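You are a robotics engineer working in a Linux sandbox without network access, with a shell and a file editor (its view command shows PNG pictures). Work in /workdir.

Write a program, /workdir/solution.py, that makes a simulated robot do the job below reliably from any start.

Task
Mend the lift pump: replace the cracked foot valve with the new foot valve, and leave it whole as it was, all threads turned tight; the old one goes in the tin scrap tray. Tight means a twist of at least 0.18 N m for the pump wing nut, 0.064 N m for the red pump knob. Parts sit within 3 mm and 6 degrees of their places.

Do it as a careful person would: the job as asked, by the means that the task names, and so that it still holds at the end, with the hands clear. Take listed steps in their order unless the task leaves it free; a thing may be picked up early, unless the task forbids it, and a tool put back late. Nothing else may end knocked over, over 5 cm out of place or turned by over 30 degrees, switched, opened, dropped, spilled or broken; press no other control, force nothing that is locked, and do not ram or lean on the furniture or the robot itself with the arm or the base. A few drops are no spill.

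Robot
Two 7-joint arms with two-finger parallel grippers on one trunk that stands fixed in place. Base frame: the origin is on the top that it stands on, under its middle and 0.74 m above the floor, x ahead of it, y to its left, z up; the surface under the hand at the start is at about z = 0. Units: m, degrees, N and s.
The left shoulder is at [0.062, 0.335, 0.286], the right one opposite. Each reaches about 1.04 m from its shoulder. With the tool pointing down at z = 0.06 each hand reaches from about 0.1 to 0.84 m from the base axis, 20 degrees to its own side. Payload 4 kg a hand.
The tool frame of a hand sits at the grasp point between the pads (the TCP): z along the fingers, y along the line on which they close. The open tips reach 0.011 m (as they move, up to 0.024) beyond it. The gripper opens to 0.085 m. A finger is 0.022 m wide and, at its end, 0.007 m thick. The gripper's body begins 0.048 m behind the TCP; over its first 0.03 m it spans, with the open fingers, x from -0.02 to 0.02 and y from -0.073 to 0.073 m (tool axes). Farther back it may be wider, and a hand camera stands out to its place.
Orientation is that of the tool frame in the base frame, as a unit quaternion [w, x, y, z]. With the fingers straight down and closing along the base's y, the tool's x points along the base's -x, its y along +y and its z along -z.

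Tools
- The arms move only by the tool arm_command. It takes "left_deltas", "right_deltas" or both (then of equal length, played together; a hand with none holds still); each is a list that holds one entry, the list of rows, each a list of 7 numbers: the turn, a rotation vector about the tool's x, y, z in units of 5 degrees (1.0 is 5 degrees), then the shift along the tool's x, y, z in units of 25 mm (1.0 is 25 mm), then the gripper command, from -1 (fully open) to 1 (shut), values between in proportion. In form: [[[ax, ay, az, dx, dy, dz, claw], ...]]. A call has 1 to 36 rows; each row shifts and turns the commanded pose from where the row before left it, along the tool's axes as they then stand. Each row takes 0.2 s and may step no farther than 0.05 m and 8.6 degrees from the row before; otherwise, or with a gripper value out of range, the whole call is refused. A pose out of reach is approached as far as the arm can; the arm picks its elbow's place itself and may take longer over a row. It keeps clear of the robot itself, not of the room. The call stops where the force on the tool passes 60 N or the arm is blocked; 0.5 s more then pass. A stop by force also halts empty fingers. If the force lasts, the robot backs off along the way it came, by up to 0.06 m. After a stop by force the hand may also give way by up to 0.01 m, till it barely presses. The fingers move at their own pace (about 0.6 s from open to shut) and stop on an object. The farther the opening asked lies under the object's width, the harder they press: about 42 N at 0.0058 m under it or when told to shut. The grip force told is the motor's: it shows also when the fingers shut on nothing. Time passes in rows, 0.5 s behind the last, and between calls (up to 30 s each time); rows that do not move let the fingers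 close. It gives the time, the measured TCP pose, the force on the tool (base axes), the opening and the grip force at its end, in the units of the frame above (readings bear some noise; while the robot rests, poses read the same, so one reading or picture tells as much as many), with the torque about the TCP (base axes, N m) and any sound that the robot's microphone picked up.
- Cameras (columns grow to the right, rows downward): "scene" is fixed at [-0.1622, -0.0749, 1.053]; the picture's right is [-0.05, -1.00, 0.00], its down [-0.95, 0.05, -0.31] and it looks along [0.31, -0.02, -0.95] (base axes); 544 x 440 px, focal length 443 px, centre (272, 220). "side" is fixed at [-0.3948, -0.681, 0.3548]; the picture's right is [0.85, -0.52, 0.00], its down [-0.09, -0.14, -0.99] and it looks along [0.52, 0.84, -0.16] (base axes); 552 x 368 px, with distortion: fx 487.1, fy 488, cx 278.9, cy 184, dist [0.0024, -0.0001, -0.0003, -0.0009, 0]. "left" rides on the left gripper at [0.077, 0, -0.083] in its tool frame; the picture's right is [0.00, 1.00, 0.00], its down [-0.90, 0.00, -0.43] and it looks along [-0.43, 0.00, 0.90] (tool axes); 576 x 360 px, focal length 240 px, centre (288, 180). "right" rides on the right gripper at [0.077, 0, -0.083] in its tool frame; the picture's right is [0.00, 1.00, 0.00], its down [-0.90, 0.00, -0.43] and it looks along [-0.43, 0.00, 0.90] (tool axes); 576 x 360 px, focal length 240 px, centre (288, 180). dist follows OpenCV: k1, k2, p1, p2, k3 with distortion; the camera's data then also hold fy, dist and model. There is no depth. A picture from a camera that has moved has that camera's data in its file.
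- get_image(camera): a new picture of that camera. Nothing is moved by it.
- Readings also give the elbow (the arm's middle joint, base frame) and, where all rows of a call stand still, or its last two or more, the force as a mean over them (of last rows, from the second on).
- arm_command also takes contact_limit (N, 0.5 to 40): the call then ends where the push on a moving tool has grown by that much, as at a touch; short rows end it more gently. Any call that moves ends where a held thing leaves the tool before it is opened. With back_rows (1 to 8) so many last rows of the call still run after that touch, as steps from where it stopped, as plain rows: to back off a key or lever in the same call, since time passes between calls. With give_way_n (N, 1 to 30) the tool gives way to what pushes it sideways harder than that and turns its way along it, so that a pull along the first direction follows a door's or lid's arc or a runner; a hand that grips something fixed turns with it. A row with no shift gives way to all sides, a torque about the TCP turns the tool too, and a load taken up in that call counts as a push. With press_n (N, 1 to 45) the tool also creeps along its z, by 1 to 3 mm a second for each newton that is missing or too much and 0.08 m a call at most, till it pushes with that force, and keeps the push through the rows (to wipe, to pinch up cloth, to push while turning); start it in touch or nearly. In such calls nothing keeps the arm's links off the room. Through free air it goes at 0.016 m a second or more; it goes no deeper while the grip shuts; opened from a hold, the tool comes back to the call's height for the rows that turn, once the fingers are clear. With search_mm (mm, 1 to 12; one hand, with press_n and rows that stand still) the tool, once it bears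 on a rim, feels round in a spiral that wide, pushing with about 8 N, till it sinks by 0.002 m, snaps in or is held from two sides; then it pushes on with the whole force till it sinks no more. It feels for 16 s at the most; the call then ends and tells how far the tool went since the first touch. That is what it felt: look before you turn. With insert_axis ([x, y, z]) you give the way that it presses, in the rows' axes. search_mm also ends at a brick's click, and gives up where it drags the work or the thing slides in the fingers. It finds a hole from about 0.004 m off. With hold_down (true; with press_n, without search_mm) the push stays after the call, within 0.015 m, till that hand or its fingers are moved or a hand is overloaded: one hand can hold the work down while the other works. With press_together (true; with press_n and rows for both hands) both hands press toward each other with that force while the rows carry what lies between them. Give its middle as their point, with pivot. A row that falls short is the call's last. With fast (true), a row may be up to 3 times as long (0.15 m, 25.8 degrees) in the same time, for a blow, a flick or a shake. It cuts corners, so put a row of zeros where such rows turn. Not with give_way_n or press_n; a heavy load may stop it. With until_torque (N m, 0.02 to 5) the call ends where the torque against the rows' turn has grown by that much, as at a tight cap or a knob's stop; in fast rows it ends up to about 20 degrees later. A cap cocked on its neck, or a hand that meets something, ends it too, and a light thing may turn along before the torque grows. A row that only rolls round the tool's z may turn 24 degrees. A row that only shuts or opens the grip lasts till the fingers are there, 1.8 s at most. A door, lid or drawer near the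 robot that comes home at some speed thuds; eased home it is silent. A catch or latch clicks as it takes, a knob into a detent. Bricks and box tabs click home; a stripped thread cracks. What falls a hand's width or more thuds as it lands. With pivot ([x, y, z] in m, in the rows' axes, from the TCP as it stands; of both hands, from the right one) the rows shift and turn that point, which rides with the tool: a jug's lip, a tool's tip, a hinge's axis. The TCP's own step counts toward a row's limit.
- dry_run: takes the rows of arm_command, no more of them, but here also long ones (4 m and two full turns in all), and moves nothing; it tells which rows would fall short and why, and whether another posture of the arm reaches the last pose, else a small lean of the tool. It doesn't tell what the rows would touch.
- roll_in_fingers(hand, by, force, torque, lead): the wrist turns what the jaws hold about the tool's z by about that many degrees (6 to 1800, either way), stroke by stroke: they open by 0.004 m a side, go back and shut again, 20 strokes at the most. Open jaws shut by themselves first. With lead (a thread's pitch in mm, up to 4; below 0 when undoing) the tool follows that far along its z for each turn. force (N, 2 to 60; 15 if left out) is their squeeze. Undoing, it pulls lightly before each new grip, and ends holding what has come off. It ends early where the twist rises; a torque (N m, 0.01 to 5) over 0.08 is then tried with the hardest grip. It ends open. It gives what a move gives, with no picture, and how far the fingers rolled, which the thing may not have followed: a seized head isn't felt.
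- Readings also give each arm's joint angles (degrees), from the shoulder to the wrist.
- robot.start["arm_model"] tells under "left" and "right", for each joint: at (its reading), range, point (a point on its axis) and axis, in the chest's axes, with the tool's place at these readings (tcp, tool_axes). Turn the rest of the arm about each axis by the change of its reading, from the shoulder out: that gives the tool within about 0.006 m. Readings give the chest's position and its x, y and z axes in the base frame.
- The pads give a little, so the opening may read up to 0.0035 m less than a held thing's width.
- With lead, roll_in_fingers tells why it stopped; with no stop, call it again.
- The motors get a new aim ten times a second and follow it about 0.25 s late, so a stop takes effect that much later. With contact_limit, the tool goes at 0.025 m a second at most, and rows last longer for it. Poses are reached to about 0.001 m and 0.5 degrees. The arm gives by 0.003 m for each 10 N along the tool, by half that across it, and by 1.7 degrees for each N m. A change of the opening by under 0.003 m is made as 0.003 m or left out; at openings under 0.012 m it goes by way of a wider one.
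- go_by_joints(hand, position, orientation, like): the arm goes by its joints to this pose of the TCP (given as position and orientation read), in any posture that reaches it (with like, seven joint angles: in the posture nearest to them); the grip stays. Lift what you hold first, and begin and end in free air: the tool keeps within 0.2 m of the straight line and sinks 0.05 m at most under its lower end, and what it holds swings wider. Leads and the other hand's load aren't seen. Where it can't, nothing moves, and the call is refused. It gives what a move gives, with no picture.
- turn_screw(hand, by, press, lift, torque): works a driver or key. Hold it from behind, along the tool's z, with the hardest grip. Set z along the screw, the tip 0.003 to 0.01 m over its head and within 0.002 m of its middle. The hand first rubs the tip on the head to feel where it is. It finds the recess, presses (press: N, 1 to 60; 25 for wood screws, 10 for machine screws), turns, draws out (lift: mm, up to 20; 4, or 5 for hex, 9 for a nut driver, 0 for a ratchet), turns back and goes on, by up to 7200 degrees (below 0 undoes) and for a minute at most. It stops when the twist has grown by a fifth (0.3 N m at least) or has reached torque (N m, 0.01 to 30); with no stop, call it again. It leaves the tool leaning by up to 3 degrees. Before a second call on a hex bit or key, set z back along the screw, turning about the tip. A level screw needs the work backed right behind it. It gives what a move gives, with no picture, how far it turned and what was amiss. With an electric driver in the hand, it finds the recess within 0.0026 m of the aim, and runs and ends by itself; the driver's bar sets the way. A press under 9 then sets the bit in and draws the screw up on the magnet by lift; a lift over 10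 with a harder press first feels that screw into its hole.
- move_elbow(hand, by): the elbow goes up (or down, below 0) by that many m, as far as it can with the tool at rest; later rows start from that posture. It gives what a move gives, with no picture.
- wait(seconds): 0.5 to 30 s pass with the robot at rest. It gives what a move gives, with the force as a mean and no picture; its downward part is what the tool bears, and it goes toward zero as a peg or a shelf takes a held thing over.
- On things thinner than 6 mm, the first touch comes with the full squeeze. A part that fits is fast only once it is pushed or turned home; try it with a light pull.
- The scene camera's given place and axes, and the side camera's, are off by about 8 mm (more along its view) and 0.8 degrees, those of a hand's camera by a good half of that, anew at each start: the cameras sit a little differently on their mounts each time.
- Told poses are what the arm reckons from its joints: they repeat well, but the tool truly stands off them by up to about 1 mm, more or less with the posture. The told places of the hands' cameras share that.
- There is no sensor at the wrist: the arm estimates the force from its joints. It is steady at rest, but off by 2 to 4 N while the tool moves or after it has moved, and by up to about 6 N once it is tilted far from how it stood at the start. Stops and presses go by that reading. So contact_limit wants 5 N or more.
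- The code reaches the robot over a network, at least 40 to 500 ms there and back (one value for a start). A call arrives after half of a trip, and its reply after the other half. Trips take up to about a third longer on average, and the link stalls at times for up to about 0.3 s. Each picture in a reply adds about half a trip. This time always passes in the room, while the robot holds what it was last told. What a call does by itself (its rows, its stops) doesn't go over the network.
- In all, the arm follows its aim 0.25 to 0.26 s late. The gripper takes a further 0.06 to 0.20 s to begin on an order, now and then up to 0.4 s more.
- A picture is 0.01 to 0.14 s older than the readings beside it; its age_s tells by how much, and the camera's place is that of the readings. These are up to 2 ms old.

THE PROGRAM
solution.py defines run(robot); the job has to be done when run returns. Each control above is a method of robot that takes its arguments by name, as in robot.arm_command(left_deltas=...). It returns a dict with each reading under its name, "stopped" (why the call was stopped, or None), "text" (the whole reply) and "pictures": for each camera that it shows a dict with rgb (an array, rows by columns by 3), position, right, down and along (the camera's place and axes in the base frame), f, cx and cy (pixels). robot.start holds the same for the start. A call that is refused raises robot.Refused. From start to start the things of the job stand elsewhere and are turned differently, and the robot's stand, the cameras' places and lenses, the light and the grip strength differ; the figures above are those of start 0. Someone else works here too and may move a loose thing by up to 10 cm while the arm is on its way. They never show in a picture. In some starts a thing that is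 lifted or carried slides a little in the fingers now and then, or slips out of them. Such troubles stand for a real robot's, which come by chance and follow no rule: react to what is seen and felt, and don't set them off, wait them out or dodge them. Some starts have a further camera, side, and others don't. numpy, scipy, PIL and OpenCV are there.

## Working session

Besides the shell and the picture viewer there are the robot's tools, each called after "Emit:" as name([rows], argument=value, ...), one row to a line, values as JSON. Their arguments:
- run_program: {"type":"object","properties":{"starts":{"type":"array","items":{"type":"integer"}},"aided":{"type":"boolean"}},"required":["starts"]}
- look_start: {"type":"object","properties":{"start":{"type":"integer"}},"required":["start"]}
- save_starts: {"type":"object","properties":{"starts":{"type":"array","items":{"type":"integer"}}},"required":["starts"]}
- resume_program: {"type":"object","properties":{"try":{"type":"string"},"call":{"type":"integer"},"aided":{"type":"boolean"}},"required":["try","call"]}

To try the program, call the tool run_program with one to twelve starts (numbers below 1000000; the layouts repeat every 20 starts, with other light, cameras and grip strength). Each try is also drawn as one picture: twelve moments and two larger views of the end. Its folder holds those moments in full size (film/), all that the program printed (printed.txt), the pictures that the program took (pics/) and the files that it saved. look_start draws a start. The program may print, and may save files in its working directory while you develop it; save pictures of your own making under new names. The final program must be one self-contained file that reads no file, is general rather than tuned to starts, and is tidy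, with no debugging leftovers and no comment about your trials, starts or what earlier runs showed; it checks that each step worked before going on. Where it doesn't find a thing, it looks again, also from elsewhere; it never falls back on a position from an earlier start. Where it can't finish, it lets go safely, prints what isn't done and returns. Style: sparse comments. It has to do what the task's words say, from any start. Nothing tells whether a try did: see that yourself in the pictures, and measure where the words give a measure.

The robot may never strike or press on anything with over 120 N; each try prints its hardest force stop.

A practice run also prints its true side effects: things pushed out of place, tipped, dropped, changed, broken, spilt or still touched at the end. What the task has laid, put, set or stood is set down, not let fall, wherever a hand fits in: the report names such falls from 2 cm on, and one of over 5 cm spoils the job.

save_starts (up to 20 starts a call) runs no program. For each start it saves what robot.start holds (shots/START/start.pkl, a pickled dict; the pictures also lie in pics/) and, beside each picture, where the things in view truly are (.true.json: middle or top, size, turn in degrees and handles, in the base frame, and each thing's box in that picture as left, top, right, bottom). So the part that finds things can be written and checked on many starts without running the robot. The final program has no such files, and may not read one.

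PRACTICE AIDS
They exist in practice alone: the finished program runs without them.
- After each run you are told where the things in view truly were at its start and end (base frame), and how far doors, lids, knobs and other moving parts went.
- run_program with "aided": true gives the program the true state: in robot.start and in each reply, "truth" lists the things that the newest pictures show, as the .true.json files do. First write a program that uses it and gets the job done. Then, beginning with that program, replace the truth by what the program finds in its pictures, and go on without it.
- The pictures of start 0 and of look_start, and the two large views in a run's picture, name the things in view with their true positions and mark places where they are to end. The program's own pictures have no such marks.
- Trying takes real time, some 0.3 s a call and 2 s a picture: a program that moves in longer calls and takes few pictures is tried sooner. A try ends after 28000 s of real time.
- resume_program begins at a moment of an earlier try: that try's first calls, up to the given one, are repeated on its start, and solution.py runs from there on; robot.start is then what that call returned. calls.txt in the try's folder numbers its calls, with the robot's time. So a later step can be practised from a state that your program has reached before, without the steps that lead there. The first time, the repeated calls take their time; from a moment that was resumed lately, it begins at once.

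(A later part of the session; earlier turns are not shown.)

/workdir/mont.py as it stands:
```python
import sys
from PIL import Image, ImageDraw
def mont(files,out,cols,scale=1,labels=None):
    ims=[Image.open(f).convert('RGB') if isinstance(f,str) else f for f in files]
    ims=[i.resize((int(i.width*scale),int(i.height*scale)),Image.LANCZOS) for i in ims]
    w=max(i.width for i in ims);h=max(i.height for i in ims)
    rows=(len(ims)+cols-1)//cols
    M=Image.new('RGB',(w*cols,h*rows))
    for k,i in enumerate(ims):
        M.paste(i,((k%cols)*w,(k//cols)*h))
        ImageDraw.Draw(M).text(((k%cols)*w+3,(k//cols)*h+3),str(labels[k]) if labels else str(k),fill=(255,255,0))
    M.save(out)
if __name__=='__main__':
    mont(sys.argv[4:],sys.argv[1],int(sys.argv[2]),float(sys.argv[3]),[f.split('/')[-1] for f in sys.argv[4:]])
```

View /workdir/v/scene_a.png

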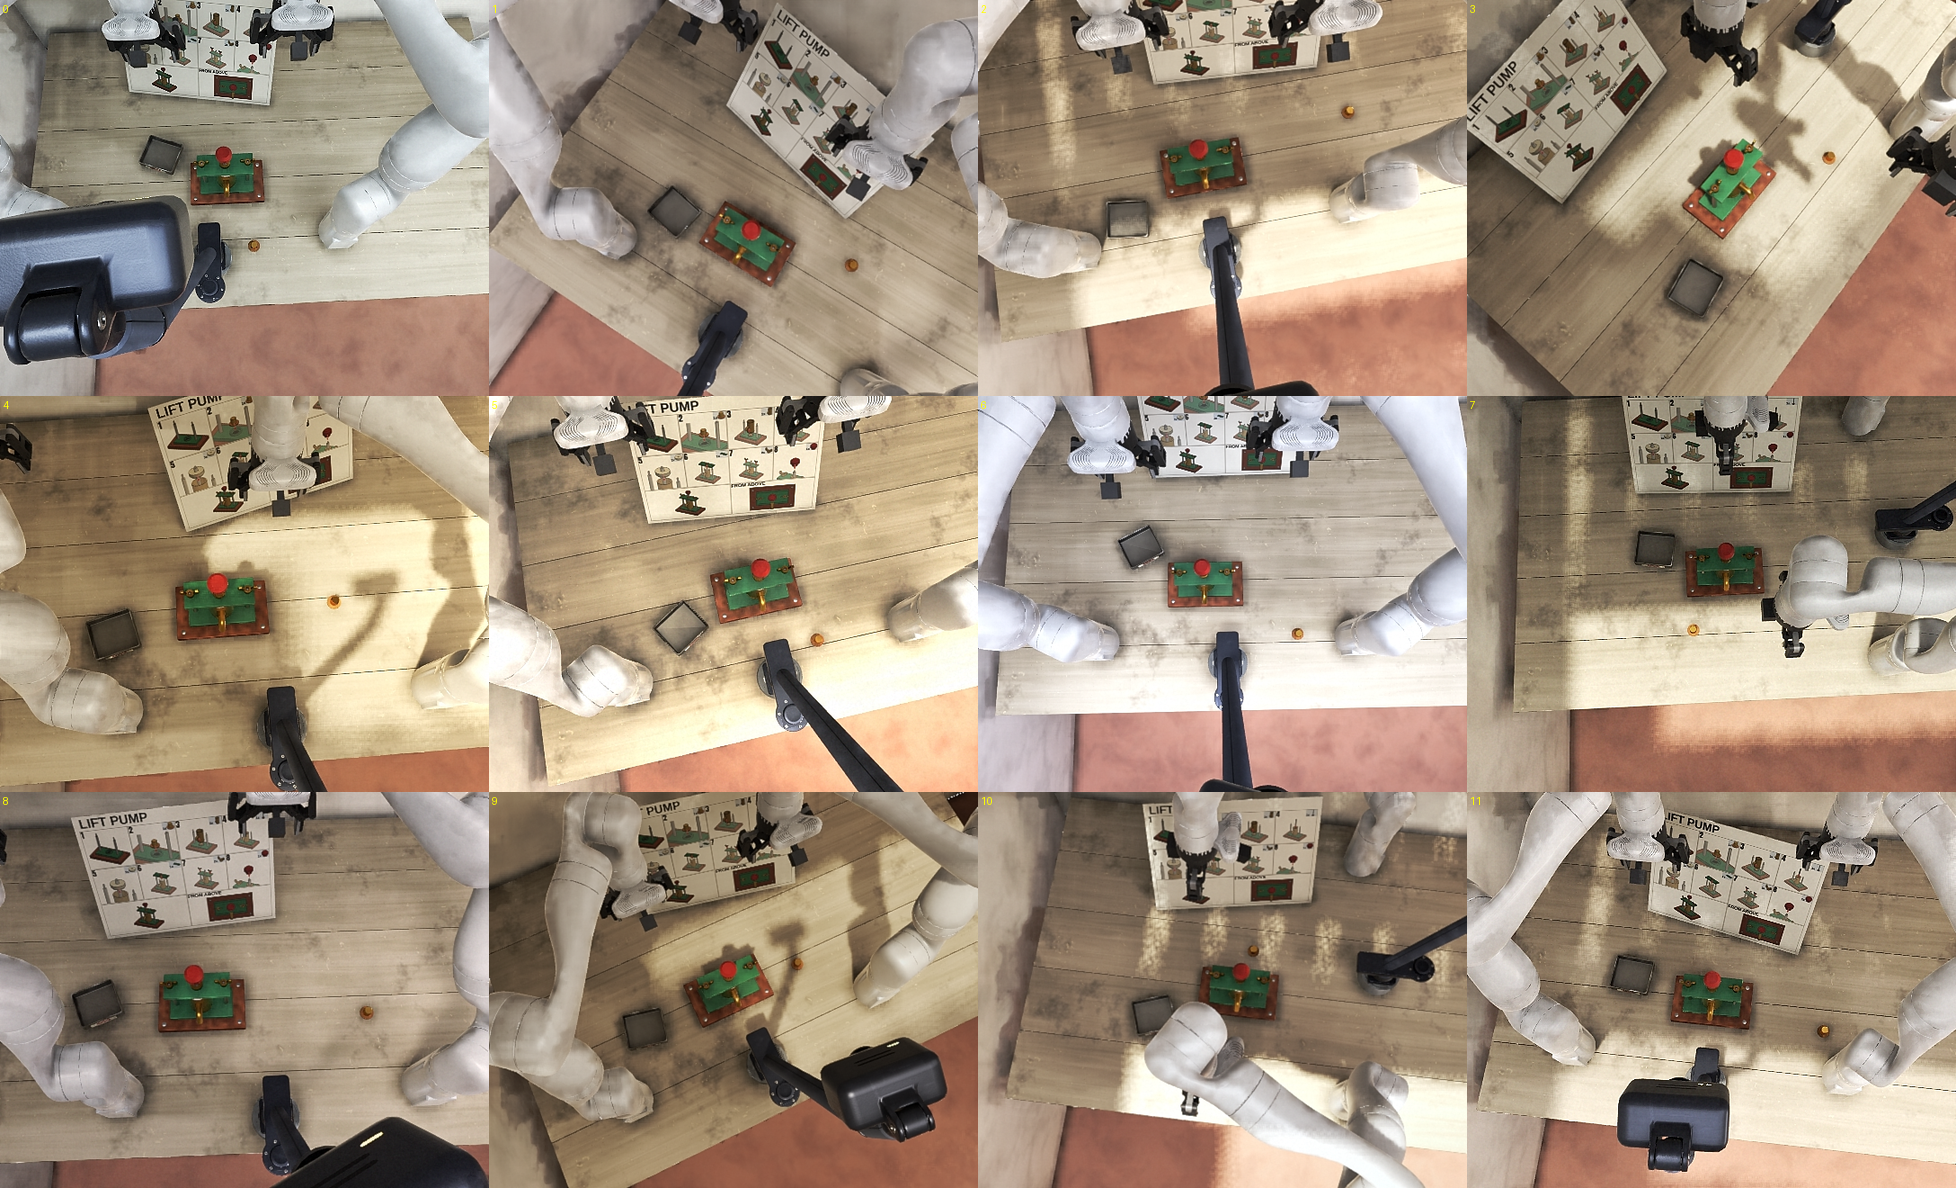

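```bash
cd /workdir; cat > summ.py <<'E'
import pickle, json, glob
for s in range(20):
    d=pickle.load(open(f'shots/{s}/start.pkl','rb'))
    T={}
    for f in glob.glob(f'shots/{s}/pics/*.true.json'):
        for o in json.load(open(f))['things']:
            if 'centre' in o: T[o['name']]=o
    g=lambda n:(T[n]['centre'][:2],T[n]['yaw']) if n in T else None
    print(s,len(d['pictures']),'pump',g('pump cover'),T['pump cover']['centre'][2],'valve',g('new foot valve'),'tray',g('tin scrap tray'),'leaf',g('leaflet'),[n for n in T if n not in ('pump cover','new foot valve','tin scrap tray','leaflet','pump barrel','pump plunger','white rod guide','pump wing nut','red pump knob')], d['arm_model']['left']['point'][0], d['arm_model']['right']['point'][0])
E
python3 summ.py
```

```text
0 4 pump ([0.21, -0.045], -90.0) 0.142 valve ([0.031, -0.11], -149.0) tray ([0.3, 0.136], -111.0) leaf ([0.575, 0.014], -99.0) [] [0.06, 0.33, -0.1283] [0.06, -0.33, -0.1283]
1 4 pump ([0.21, 0.055], -90.0) 0.142 valve ([0.295, -0.184], 110.0) tray ([0.182, 0.245], -101.0) leaf ([0.532, 0.06], -105.0) [] [0.06, 0.33, -0.1283] [0.06, -0.33, -0.1283]
2 4 pump ([0.21, 0.005], -90.0) 0.142 valve ([0.287, -0.381], 31.0) tray None leaf ([0.529, -0.124], -94.0) [] [0.06, 0.33, -0.1283] [0.06, -0.33, -0.1283]
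3 4 pump ([0.455, 0.09], -180.0) 0.142 valve ([0.241, 0.221], 2.0) tray None leaf ([0.525, -0.305], -174.0) [] [0.06, 0.33, -0.1283] [0.06, -0.33, -0.1283]
4 4 pump ([0.26, 0.105], -90.0) 0.142 valve ([0.261, -0.146], 106.0) tray ([0.222, 0.343], -75.0) leaf ([0.602, -0.002], -75.0) [] [0.06, 0.33, -0.1283] [0.06, -0.33, -0.1283]
5 4 pump ([0.21, 0.005], -90.0) 0.142 valve ([0.063, -0.11], -47.0) tray ([0.16, 0.197], -58.0) leaf ([0.505, 0.006], -97.0) [] [0.06, 0.33, -0.1283] [0.06, -0.33, -0.1283]
6 4 pump ([0.21, 0.055], -90.0) 0.142 valve ([0.073, -0.187], 27.0) tray ([0.315, 0.228], -63.0) leaf ([0.62, -0.005], -89.0) [] [0.06, 0.33, -0.1283] [0.06, -0.33, -0.1283]
7 4 pump ([0.455, 0.09], -180.0) 0.142 valve ([0.543, 0.237], -44.0) tray ([0.634, 0.019], 171.0) leaf ([0.47, -0.231], 178.0) [] [0.06, 0.33, -0.1283] [0.06, -0.33, -0.1283]
8 4 pump ([0.26, 0.155], -90.0) 0.142 valve ([0.23, -0.228], -1.0) tray ([0.271, 0.398], -69.0) leaf ([0.561, 0.188], -84.0) [] [0.06, 0.33, -0.1283] [0.06, -0.33, -0.1283]
9 4 pump ([0.21, 0.005], -90.0) 0.142 valve ([0.199, -0.187], 149.0) tray ([0.209, 0.237], -102.0) leaf ([0.542, -0.1], -102.0) [] [0.06, 0.33, -0.1283] [0.06, -0.33, -0.1283]
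10 4 pump ([0.355, 0.09], -180.0) 0.142 valve ([0.328, -0.032], 100.0) tray None leaf ([0.409, -0.248], -170.0) [] [0.06, 0.33, -0.1283] [0.06, -0.33, -0.1283]
11 4 pump ([0.21, 0.005], -90.0) 0.142 valve ([0.166, -0.283], 30.0) tray ([0.259, 0.219], -95.0) leaf ([0.5, -0.019], -102.0) [] [0.06, 0.33, -0.1283] [0.06, -0.33, -0.1283]
12 4 pump ([0.21, 0.005], -90.0) 0.142 valve ([0.275, -0.266], -162.0) tray None leaf ([0.572, -0.074], -96.0) [] [0.06, 0.33, -0.1283] [0.06, -0.33, -0.1283]
13 4 pump ([0.21, 0.055], -90.0) 0.142 valve ([0.243, -0.303], 83.0) tray ([0.255, 0.273], -98.0) leaf ([0.512, -0.072], -84.0) [] [0.06, 0.33, -0.1283] [0.06, -0.33, -0.1283]
14 4 pump ([0.16, 0.005], -90.0) 0.142 valve ([0.2, -0.189], -23.0) tray ([0.17, 0.187], 14.0) leaf ([0.563, -0.067], -87.0) [] [0.06, 0.33, -0.1283] [0.06, -0.33, -0.1283]
15 4 pump ([0.26, 0.105], -90.0) 0.142 valve ([0.095, -0.236], -130.0) tray None leaf ([0.554, 0.13], -96.0) [] [0.06, 0.33, -0.1283] [0.06, -0.33, -0.1283]
16 4 pump ([0.26, 0.105], -90.0) 0.142 valve ([0.156, -0.254], 106.0) tray ([0.325, 0.286], -80.0) leaf ([0.574, 0.063], -97.0) [] [0.06, 0.33, -0.1283] [0.06, -0.33, -0.1283]
17 4 pump ([0.21, 0.105], -90.0) 0.142 valve ([0.344, -0.344], 49.0) tray ([0.227, 0.334], -73.0) leaf ([0.586, 0.13], -97.0) [] [0.06, 0.33, -0.1283] [0.06, -0.33, -0.1283]
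18 4 pump ([0.21, 0.055], -90.0) 0.142 valve ([0.277, -0.169], -117.0) tray ([0.252, 0.253], -104.0) leaf ([0.541, 0.072], -102.0) [] [0.06, 0.33, -0.1283] [0.06, -0.33, -0.1283]
19 4 pump ([0.26, 0.105], -90.0) 0.142 valve ([0.37, -0.152], -3.0) tray ([0.353, 0.287], -62.0) leaf ([0.615, 0.088], -89.0) [] [0.06, 0.33, -0.1283] [0.06, -0.33, -0.1283]
```

```bash
cd /workdir; cat > lib0.py <<'E'
import numpy as np, time
from scipy.spatial.transform import Rotation as Rot
from PIL import Image

def quat_R(q):
    return Rot.from_quat([q[1],q[2],q[3],q[0]]).as_matrix()
def R_quat(R):
    x,y,z,w=Rot.from_matrix(R).as_quat(); return [float(w),float(x),float(y),float(z)]
DOWN=np.diag([-1.,1,-1])
def Rz(d): return Rot.from_euler('z',d,degrees=True).as_matrix()
def Ry(d): return Rot.from_euler('y',d,degrees=True).as_matrix()
def Rx(d): return Rot.from_euler('x',d,degrees=True).as_matrix()

class Arm:
    def __init__(s,robot,side):
        s.r=robot; s.side=side; s.claw=-1.; s.take(robot.start)
    def take(s,rep):
        s.rep=rep
        s.p=np.array(rep[s.side+'_position'],float); s.R=quat_R(rep[s.side+'_orientation'])
        s.f=np.array(rep[s.side+'_wrist_force']); s.t=np.array(rep[s.side+'_ft_torque'])
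        s.gap=rep[s.side+'_finger_gap']; s.q=rep[s.side+'_joint angles']
        return rep
    def rows(s,p,R,step=0.04,ang=8.):
        d=np.asarray(p)-s.p; rv=Rot.from_matrix(s.R.T@R).as_rotvec()
        n=max(1,int(np.ceil(max(np.linalg.norm(d)/step,np.degrees(np.linalg.norm(rv))/ang))))
        out=[];Rc=s.R.copy()
        for i in range(n):
            out.append([*(np.degrees(rv)/n/5),*(Rc.T@d/n/0.025),s.claw])
            Rc=Rc@Rot.from_rotvec(rv/n).as_matrix()
        return [[float(v) for v in r] for r in out]
    def send(s,rows,**k):
        for i in range(0,len(rows),36):
            rep=s.take(s.r.arm_command(**{s.side+'_deltas':[rows[i:i+36]]},**k))
            if rep['stopped']: break
        return rep
    def move(s,p,R=None,step=0.04,**k):
        R=s.R if R is None else R
        rep=s.send(s.rows(p,R,step),**k)
        print('move',s.side,np.round(p,4),'->',s.p,'rot err',np.round(np.degrees(Rot.from_matrix(s.R.T@R).as_rotvec()),2),s.q,'F',s.f,rep['stopped'])
        return rep
    def joints(s,p,R,**k):
        rep=s.take(s.r.go_by_joints(hand=s.side,position=[float(v) for v in p],orientation=R_quat(R),**k))
        print('joints',s.side,np.round(p,4),'->',s.p,s.q,rep['stopped'])
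        return rep
E
cat > e1.py <<'E'
def lookat(cam,target,yaw):
    # tool pose whose camera at cam looks at target
    a=np.array(target)-np.array(cam); a/=np.linalg.norm(a)
    r=np.array([-np.sin(np.radians(yaw)),np.cos(np.radians(yaw)),0]); r-=a*(a@r); r/=np.linalg.norm(r)
    d=np.cross(a,r)
    C=np.array([[0,1,0],[-0.903,0,-0.4297],[-0.4297,0,0.903]])
    R=np.array([r,d,a]).T@C
    return np.array(cam)-R@np.array([0.077,0,-0.083]),R
def run(robot):
    L=Arm(robot,'left'); Rr=Arm(robot,'right')
    rep=L.move([0.3,0.35,0.4],DOWN)
    print(rep['text']); print(rep.keys(), rep['pictures'].keys())
    Rr.take(rep)
    for cam,t in [([0.40,0.04,0.36],[0.57,0.014,0.133]),([0.44,0.12,0.36],[0.60,0.11,0.17]),([0.44,-0.08,0.36],[0.58,-0.1,0.17]),([0.42,-0.08,0.27],[0.55,-0.08,0.11]),([0.42,0.12,0.27],[0.56,0.12,0.11])]:
        p,R=lookat(cam,t,-9)
        Rr.move(p,R)
        rep=robot.get_image(camera='right')
    print(rep['text'])
    Rr.move([0.25,-0.045,0.35],DOWN)
    robot.get_image(camera='right')
    Rr.move([0.21,-0.045,0.26],DOWN)
    robot.get_image(camera='right')
    Rr.move([0.21,-0.045,0.26],Rz(90)@DOWN)
    robot.get_image(camera='right')
    Rr.move([0.21,-0.2,0.26],Rz(90)@DOWN)
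    p,R=lookat([0.21,-0.28,0.2],[0.21,-0.045,0.1],90)
    print(p,R)
    robot.get_image(camera='right')
E
cat lib0.py e1.py > solution.py
```

```text
(no output)
```

Emit:
run_program(starts=[0], aided=true)

```text
start 0: the program ran to its end; ended at 22 s after 19 calls; force stops 0; side effects: none; picture: runs/002_start0/film.png
truly, at the start (base frame, m): new foot valve middle [0.031, -0.11, 0.011], turned -149.0 degrees; pump barrel middle [0.19, -0.045, 0.075], turned -90.0 degrees; pump plunger middle [0.21, -0.045, 0.119], turned -90.0 degrees; white rod guide middle [0.21, -0.045, 0.123], turned -90.0 degrees; pump cover middle [0.21, -0.045, 0.142], turned -90.0 degrees; pump wing nut middle [0.21, 0.011, 0.153], turned -90.0 degrees; pump wing nut middle [0.21, -0.101, 0.153], turned -90.0 degrees; red pump knob middle [0.21, -0.045, 0.195], turned -90.0 degrees; tin scrap tray top [0.3, 0.136, 0.004], turned -111.0 degrees; leaflet middle [0.575, 0.014, 0.133], turned -99.0 degrees; tin scrap tray middle [0.3, 0.136, 0.012], turned -111.0 degrees
truly, at the end (base frame, m): new foot valve middle [0.031, -0.11, 0.011], turned -149.0 degrees; pump barrel middle [0.19, -0.045, 0.075], turned -90.0 degrees; pump plunger middle [0.21, -0.045, 0.119], turned -90.0 degrees; white rod guide middle [0.21, -0.045, 0.123], turned -90.0 degrees; pump cover middle [0.21, -0.045, 0.142], turned -90.0 degrees; pump wing nut middle [0.21, 0.011, 0.153], turned -90.0 degrees; pump wing nut middle [0.21, -0.101, 0.153], turned -90.0 degrees; red pump knob middle [0.21, -0.045, 0.195], turned -90.0 degrees; tin scrap tray top [0.3, 0.136, 0.004], turned -111.0 degrees; tin scrap tray middle [0.3, 0.136, 0.012], turned -111.0 degrees
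ntation: [0.0, 0.0, 1.0, 0.0]
right_wrist_force: [0.1, -0.2, -0.2]
right_ft_torque: [0.04, -0.01, 0.01]
right_finger_gap: 0.0851
right_grasp_force: 0.1
right_joint angles: [27.5, -1.0, -1.0, 89.1, -0.1, 91.9, 151.5]
right_elbow: [0.0558, -0.3379, 0.707]
left joints allow a turn about the tool's z of: [0.0, -360.0]
chest position: [0.0001, -0.0001, 0.2857]
chest axes: [[1.0, 0.0, 0.0], [0.0, 1.0, 0.0], [0.0, 0.0, 1.0]]
dict_keys(['stopped', 'text', 'time_s', 'left_position', 'left_orientation', 'left_wrist_force', 'left_ft_torque', 'left_finger_gap', 'left_grasp_force', 'left_joint angles', 'left_elbow', 'right_position', 'right_orientation', 'right_wrist_force', 'right_ft_torque', 'right_finger_gap', 'right_grasp_force', 'right_joint angles', 'right_elbow', "left joints allow a turn about the tool's z of", 'chest position', 'chest axes', 'truth', 'pictures']) dict_keys([])
move right [0.4912 0.0259 0.2943] -> [0.4909 0.025  0.2954] rot err [-0.31 -0.18 -0.17] [41.8, 30.1, -4.7, 69.5, 12.3, 74.2, 122.5] F [ 0.5 -1.2 -0.9] None
move right [0.5351 0.1116 0.2992] -> [0.535  0.1116 0.2982] rot err [-0.09 -0.17 -0.07] [46.4, 41.1, -3.1, 50.1, 12.7, 78.6, 122.9] F [-0.9 -2.4  1. ] None
move right [ 0.5307 -0.0934  0.2936] -> [ 0.5317 -0.0918  0.2923] rot err [0.29 0.48 0.52] [28.5, 24.1, -3.3, 79.7, 9.0, 67.0, 137.6] F [-1.8  0.1  2.8] None
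move right [ 0.5142 -0.0841  0.2073] -> [ 0.5146 -0.0843  0.2084] rot err [-0.13 -0.28 -0.38] [27.2, 24.8, -5.2, 95.8, 9.2, 46.7, 136.4] F [ 0.3 -1.2  0.5] None
move right [0.5164 0.116  0.2108] -> [0.5158 0.116  0.2111] rot err [0.3  0.25 0.03] [47.7, 39.9, -2.7, 68.9, 13.9, 59.0, 118.8] F [ 1.  -1.9 -0.3] None
taken
move right [ 0.25  -0.045  0.35 ] -> [ 0.2501 -0.0455  0.3503] rot err [ 0.   -0.11  0.  ] [45.9, 4.6, -11.0, 93.8, 0.8, 81.7, 123.0] F [-1.7 -1.1  0.2] None
move right [ 0.21  -0.045  0.26 ] -> [ 0.2104 -0.0447  0.2607] rot err [-0.11 -0.11  0.  ] [48.8, 5.9, -14.4, 109.7, 1.6, 64.7, 116.2] F [-1.9 -1.6  1.3] None
move right [ 0.21  -0.045  0.26 ] -> [ 0.211  -0.045   0.2595] rot err [0.08 0.24 0.  ] [-0.8, 26.4, -86.3, 108.8, 27.8, 71.4, 175.4] F [-2.6 -1.   0.8] None
move right [ 0.21 -0.2   0.26] -> [ 0.2093 -0.1997  0.2605] rot err [0.   0.16 0.  ] [-26.8, 49.7, -128.0, 125.0, 37.0, 90.7, 157.0] F [-0.8 -0.4  0.2] None
[ 0.21       -0.1673299   0.18885985] [[-2.16501825e-17 -1.00000000e+00 -1.03024180e-17]
 [-7.48964760e-01  9.38786354e-18  6.62648382e-01]
 [-6.62648382e-01  2.20614793e-17 -7.48964760e-01]]
```

```bash
cd /workdir; ls -R runs/002_start0; cat runs/002_start0/calls.txt | cut -c1-200; head -30 runs/002_start0/printed.txt; python3 mont.py v/a.png 2 1.6 $(ls runs/002_start0/pics/*right.png | tail -9 | head -5)
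```

```text
runs/002_start0:
calls.txt
film
film.png
pics
printed.txt
solution.py

runs/002_start0/film:
00_0s.png
01_0s.png
02_5s.png
03_5s.png
04_11s.png
05_11s.png
06_17s.png
07_17s.png
08_22s.png
09_22s.png
10_22s.png
11_22s.png

runs/002_start0/pics:
000_left.json
000_left.png
000_right.json
000_right.png
000_scene.json
000_scene.png
000_side.json
000_side.png
004_right.json
004_right.png
006_right.json
006_right.png
008_right.json
008_right.png
011_right.json
011_right.png
013_right.json
013_right.png
015_right.json
015_right.png
018_right.json
018_right.png
020_right.json
020_right.png
023_right.json
023_right.png
1 2.3 s arm_command
2 5.2 s arm_command
3 5.2 s get_image
4 6.4 s arm_command
5 6.4 s get_image
6 9.0 s arm_command
7 9.0 s get_image
8 10.9 s arm_command
9 11.0 s get_image
10 12.8 s arm_command
11 12.8 s get_image
12 15.4 s arm_command
13 15.5 s get_image
14 16.7 s arm_command
15 16.7 s get_image
16 20.4 s arm_command
17 20.5 s get_image
18 21.9 s arm_command
19 21.9 s get_image
move left [0.3  0.35 0.4 ] -> [0.2996 0.3501 0.3997] rot err [-0.23  0.   -0.11] [31.9, -12.7, 27.7, 99.2, 5.7, 92.1, 175.6] F [-2.8 -0.4  0.2] None
time_s: 2.3
left_position: [0.2996, 0.3501, 0.3997]
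left_orientation: [0.0, 0.001, 1.0, -0.002]
left_wrist_force: [-2.8, -0.4, 0.2]
left_ft_torque: [0.04, -0.32, 0.04]
left_finger_gap: 0.0851
left_grasp_force: 0.1
left_joint angles: [31.9, -12.7, 27.7, 99.2, 5.7, 92.1, 175.6]
left_elbow: [-0.0129, 0.3829, 0.697]
right_position: [0.3288, -0.1823, 0.4074]
right_orientation: [0.0, 0.0, 1.0, 0.0]
right_wrist_force: [0.1, -0.2, -0.2]
right_ft_torque: [0.04, -0.01, 0.01]
right_finger_gap: 0.0851
right_grasp_force: 0.1
right_joint angles: [27.5, -1.0, -1.0, 89.1, -0.1, 91.9, 151.5]
right_elbow: [0.0558, -0.3379, 0.707]
left joints allow a turn about the tool's z of: [0.0, -360.0]
chest position: [0.0001, -0.0001, 0.2857]
chest axes: [[1.0, 0.0, 0.0], [0.0, 1.0, 0.0], [0.0, 0.0, 1.0]]
dict_keys(['stopped', 'text', 'time_s', 'left_position', 'left_orientation', 'left_wrist_force', 'left_ft_torque', 'left_finger_gap', 'left_grasp_force', 'left_joint angles', 'left_elbow', 'right_position', 'right_orientation', 'right_wrist_force', 'right_ft_torque', 'right_finger_gap', 'right_grasp_force', 'right_joint angles', 'right_elbow', "left joints allow a turn about the tool's z of", 'chest position', 'chest axes', 'truth', 'pictures']) dict_keys([])
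move right [0.4912 0.0259 0.2943] -> [0.4909 0.025  0.2954] rot err [-0.31 -0.18 -0.17] [41.8, 30.1, -4.7, 69.5, 12.3, 74.2, 122.5] F [ 0.5 -1.2 -0.9] None
move right [0.5351 0.1116 0.2992] -> [0.535  0.1116 0.2982] rot err [-0.09 -0.17 -0.07] [46.4, 41.1, -3.1, 50.1, 12.7, 78.6, 122.9] F [-0.9 -2.4  1. ] None
move right [ 0.5307 -0.0934  0.2936] -> [ 0.5317 -0.0918  0.2923] rot err [0.29 0.48 0.52] [28.5, 24.1, -3.3, 79.7, 9.0, 67.0, 137.6] F [-1.8  0.1  2.8] None
move right [ 0.5142 -0.0841  0.2073] -> [ 0.5146 -0.0843  0.2084] rot err [-0.13 -0.28 -0.38] [27.2, 24.8, -5.2, 95.8, 9.2, 46.7, 136.4] F [ 0.3 -1.2  0.5] None
move right [0.5164 0.116  0.2108] -> [0.5158 0.116  0.2111] rot err [0.3  0.25 0.03] [47.7, 39.9, -2.7, 68.9, 13.9, 59.0, 118.8] F [ 1.  -1.9 -0.3] None
taken
move right [ 0.25  -0.045  0.35 ] -> [ 0.2501 -0.0455  0.3503] rot err [ 0.   -0.11  0.  ] [45.9, 4.6, -11.0, 93.8, 0.8, 81.7, 123.0] F [-1.7 -1.1  0.2] None
move right [ 0.21  -0.045  0.26 ] -> [ 0.2104 -0.0447  0.2607] rot err [-0.11 -0.11  0.  ] [48.8, 5.9, -14.4, 109.7, 1.6, 64.7, 116.2] F [-1.9 -1.6  1.3] None
```

View /workdir/v/a.png

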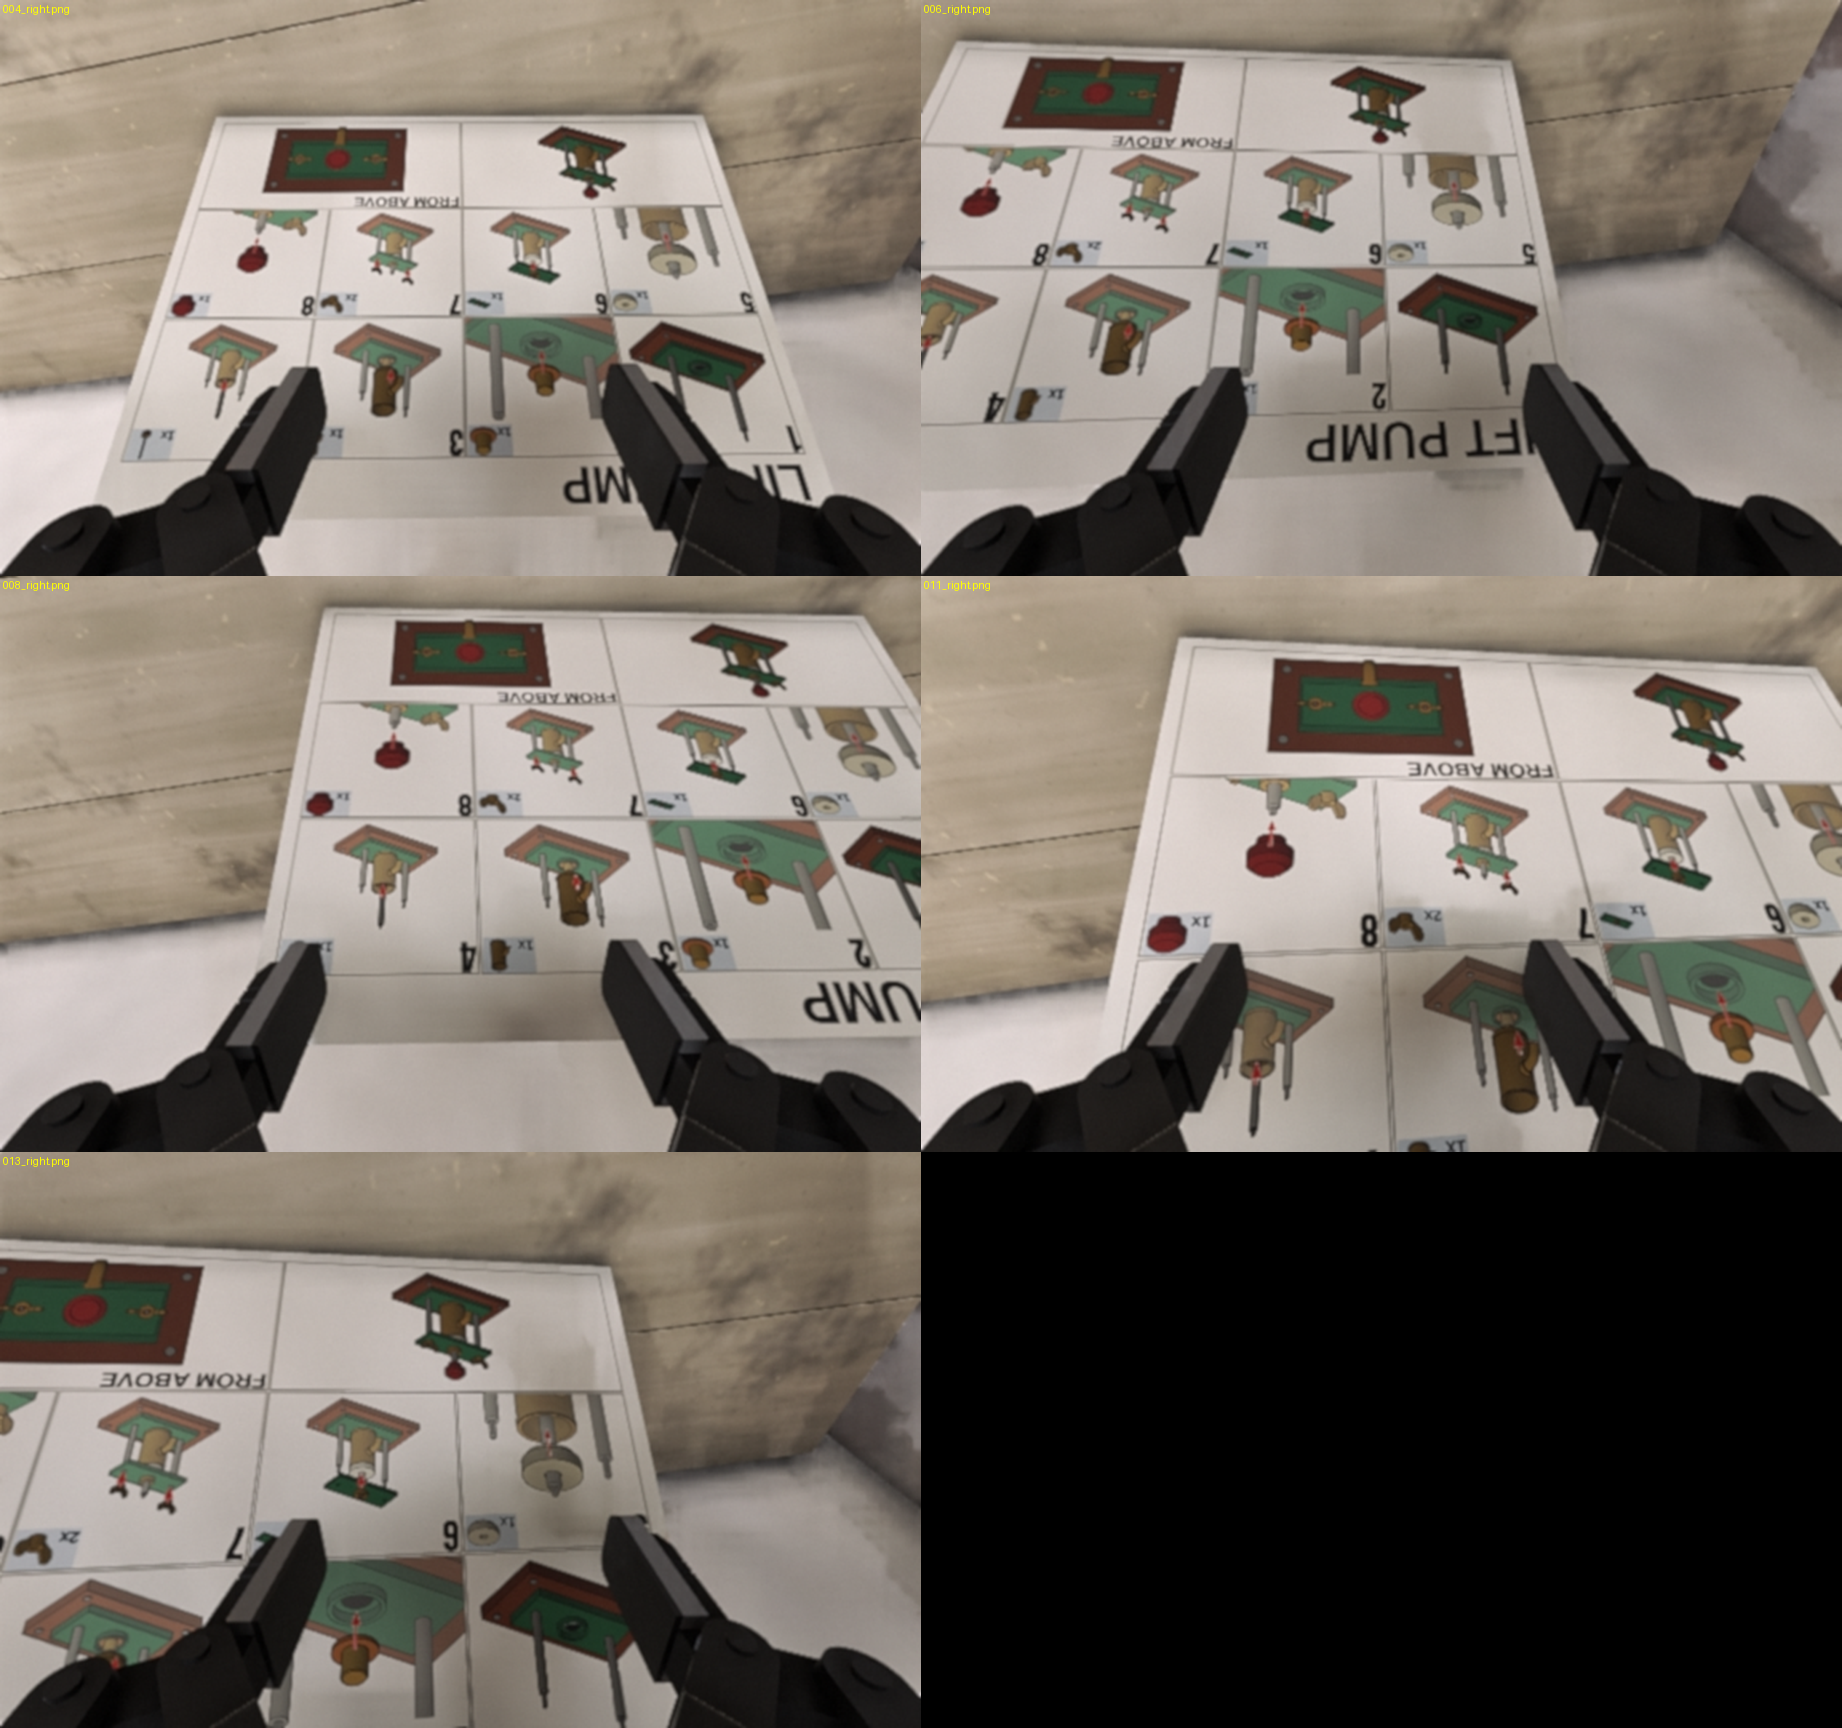

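```bash
cd /workdir; python3 mont.py v/a.png 2 1.6 $(ls runs/002_start0/pics/*right.png | tail -4)
```

```text
(no output)
```

View /workdir/v/a.png

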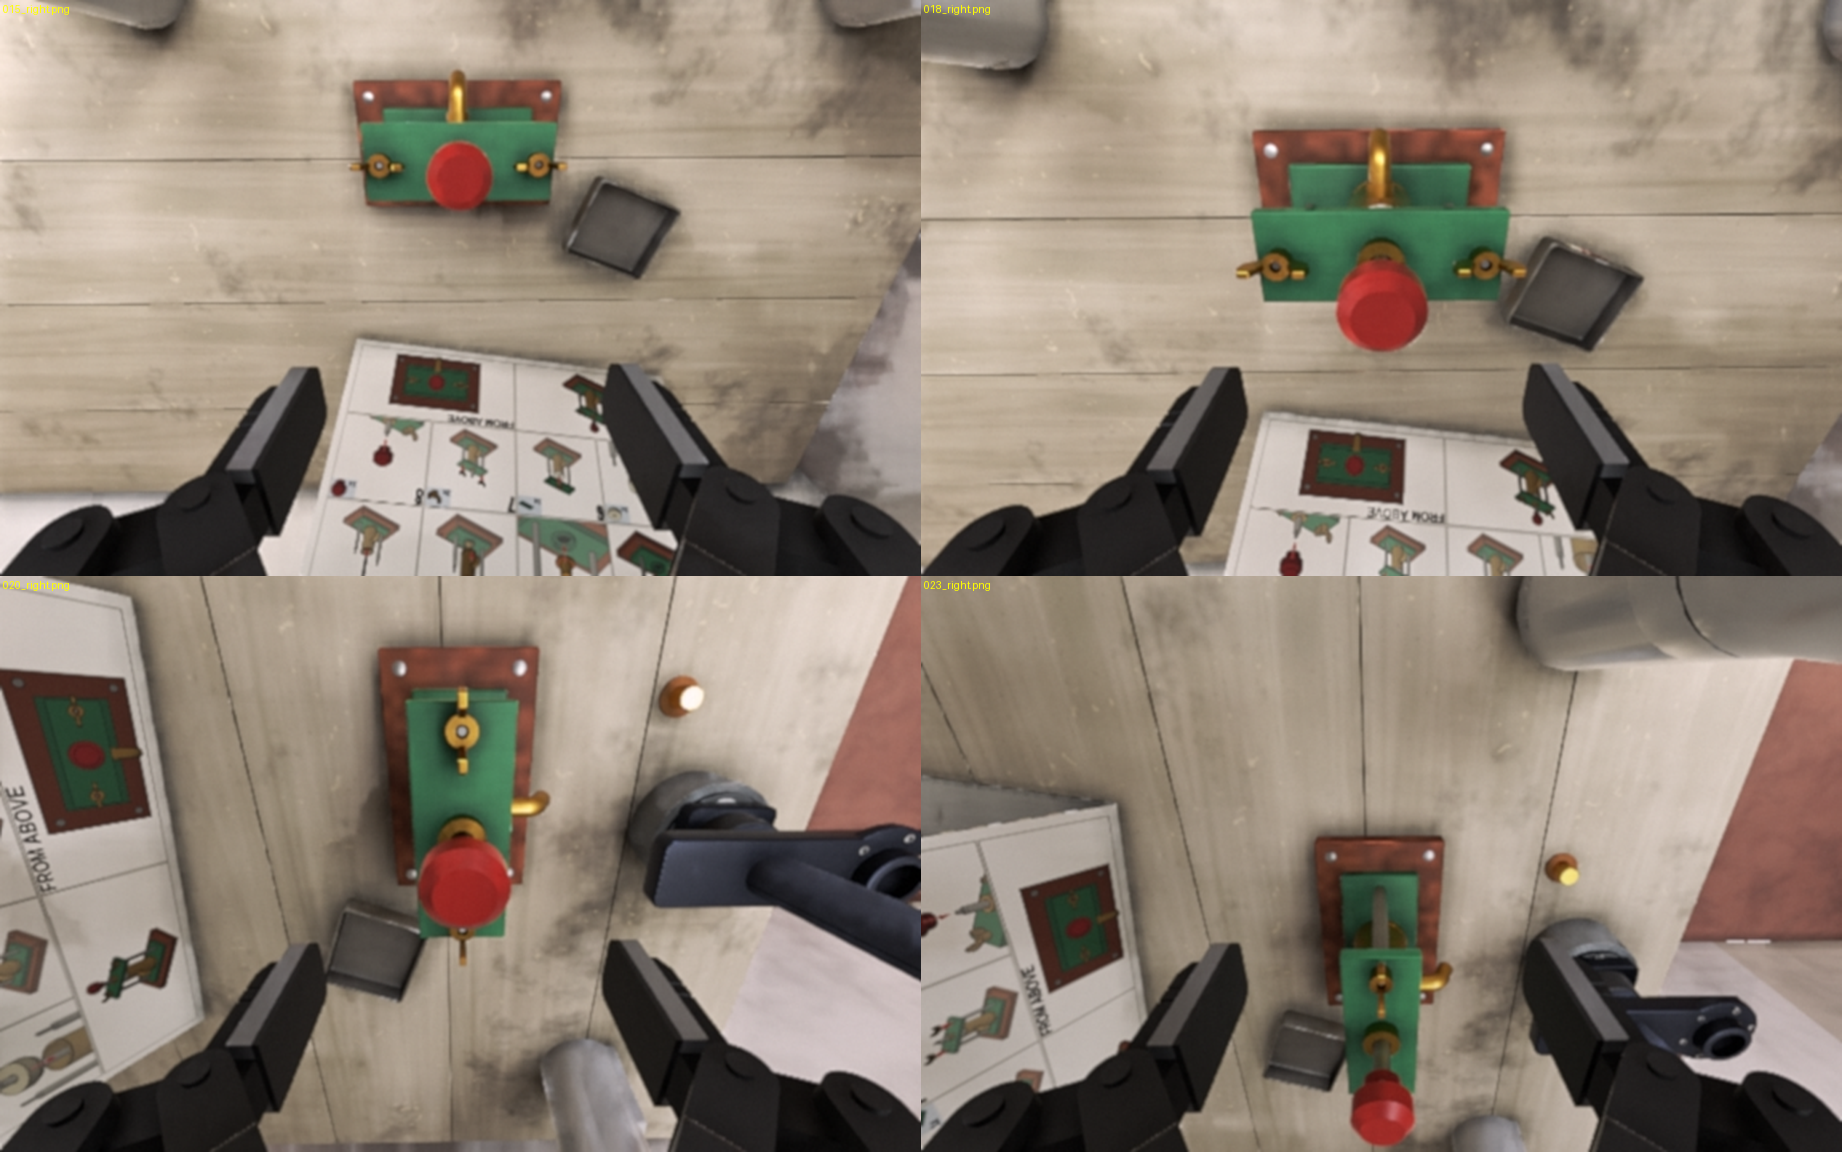

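View /workdir/runs/002_start0/film.png

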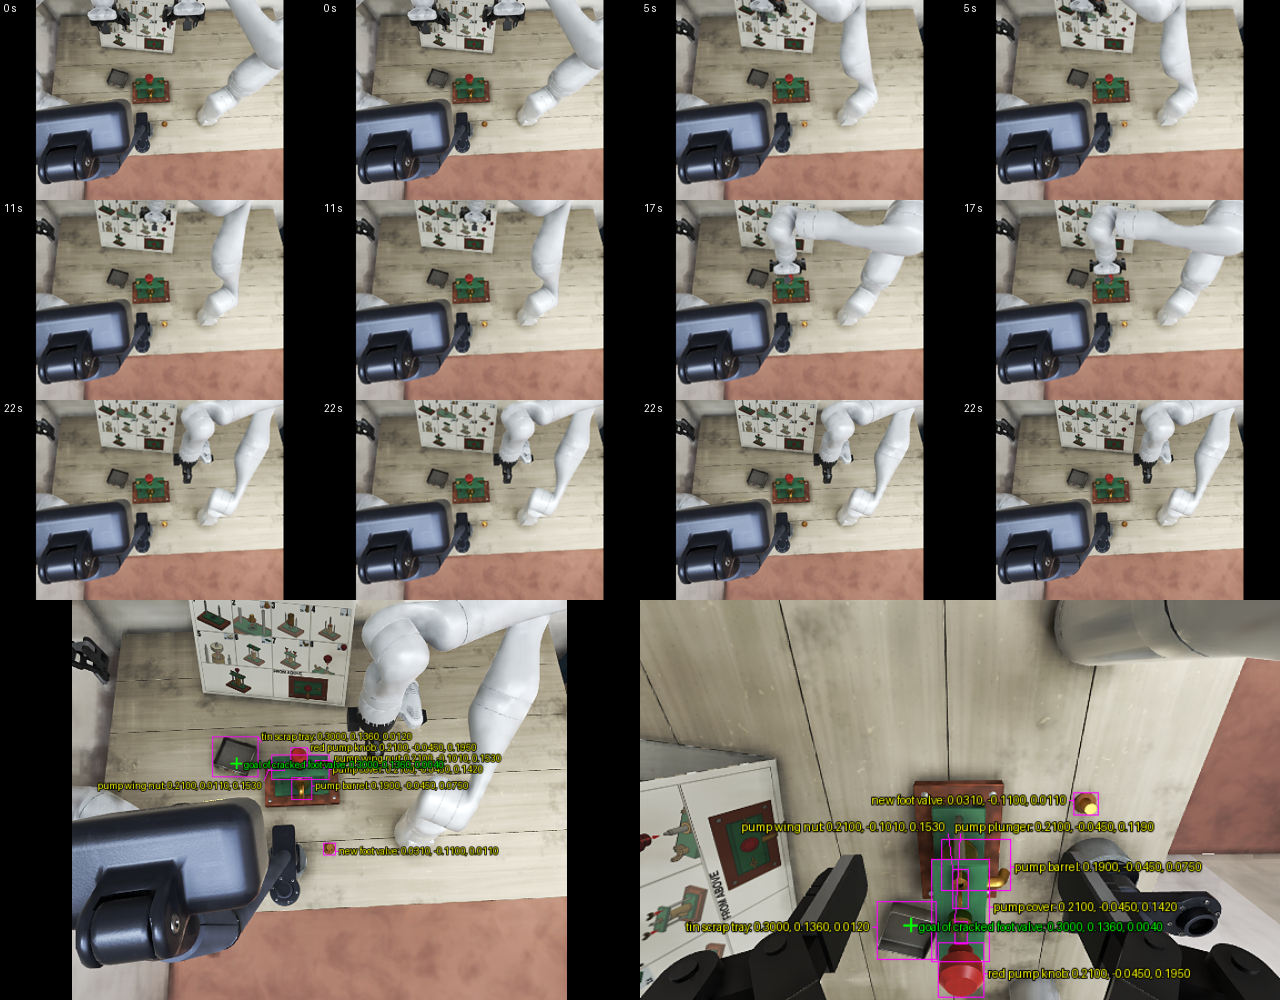

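```bash
cd /workdir; cat >> lib0.py <<'E'
    def yaw(s):
        M=s.R@DOWN.T
        return np.degrees(np.arctan2(M[1,0],M[0,0]))
    def spin(s,deg,dz=0,step=20,**k):
        # deg about base +z
        n=max(1,int(np.ceil(abs(deg)/step)))
        rep=s.send([[0,0,-deg/n/5,0,0,-dz/n/0.025,s.claw]]*n,**k)
        s.log('spin %g'%deg); return rep
    def log(s,tag):
        print(tag,s.side,'t',s.rep['time_s'],'p',s.p,'yaw %.1f'%s.yaw(),'j7',s.q[6],'F',s.f,'T',s.t,'gap',s.gap,'gf',s.rep[s.side+'_grasp_force'],s.rep['stopped'],[ (k,v) for k,v in s.rep.items() if 'sound' in k])
    def grip(s,w,n=1):
        s.claw=float(np.clip(1-2*w/0.085,-1,1))
        rep=s.send([[0,0,0,0,0,0,s.claw]]*n); s.log('grip %g'%w); return rep
    def exact(s,p,R=None,n=3,tol=0.0003):
        R=s.R if R is None else R
        for i in range(n):
            s.move(p,R)
            if np.linalg.norm(s.p-p)<tol: break

def truth(robot,cam='scene',names=None):
    rep=robot.get_image(camera=cam)
    for o in rep['truth']:
        if 'centre' in o and (names is None or any(n in o['name'] for n in names)): print('   TRUE',o['name'],o['centre'],o['size'],o['yaw'],o['tilt'],o['foot_top_z'])
    return rep
def lookat(cam,target,yaw):
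    a=np.array(target)-np.array(cam); a/=np.linalg.norm(a)
    r=np.array([-np.sin(np.radians(yaw)),np.cos(np.radians(yaw)),0]); r-=a*(a@r); r/=np.linalg.norm(r)
    d=np.cross(a,r)
    C=np.array([[0,1,0],[-0.903,0,-0.4297],[-0.4297,0,0.903]])
    R=np.array([r,d,a]).T@C
    return np.array(cam)-R@np.array([0.077,0,-0.083]),R
E
cat > e1.py <<'E'
def run(robot):
    L=Arm(robot,'left'); A=Arm(robot,'right')
    rep=L.move([0.3,0.35,0.4],DOWN)
    A.take(rep)
    c=np.array([0.21,-0.045,0.0])
    A.move(c+[0,0,0.3],DOWN)
    for i in range(3):
        A.send([[0,0,0,0,0,0,-1]]); A.log('zero')
    for i in range(3):
        A.send([[0,0,0,0.0002/0.025,0,0,-1]]); A.log('dx .2')
    for i in range(3):
        A.send([[0,0,0,-0.0005/0.025,0,0,-1]]); A.log('dx -.5')
    A.spin(-180)
    robot.get_image(camera='right')
    A.exact(c+[0,0,0.25],Rz(180)@DOWN)
    robot.get_image(camera='right')
    A.grip(0.055)
    A.exact(c+[0,0,0.211],Rz(180)@DOWN)
    robot.get_image(camera='right')
    rep=A.grip(0.035); print(rep['text'])
    for i in range(4):
        A.spin(10)
    truth(robot,'right',['knob','plunger'])
    for i in range(4):
        A.spin(45)
    truth(robot,'right',['knob','plunger'])
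    A.grip(0.05)
    truth(robot,'right',['knob','plunger'])
    A.spin(-330)
    A.grip(0.035)
    for i in range(3):
        A.spin(110)
    A.grip(0.05)
    truth(robot,'right',['knob','plunger'])
E
cat lib0.py e1.py > solution.py
```

```text
(no output)
```

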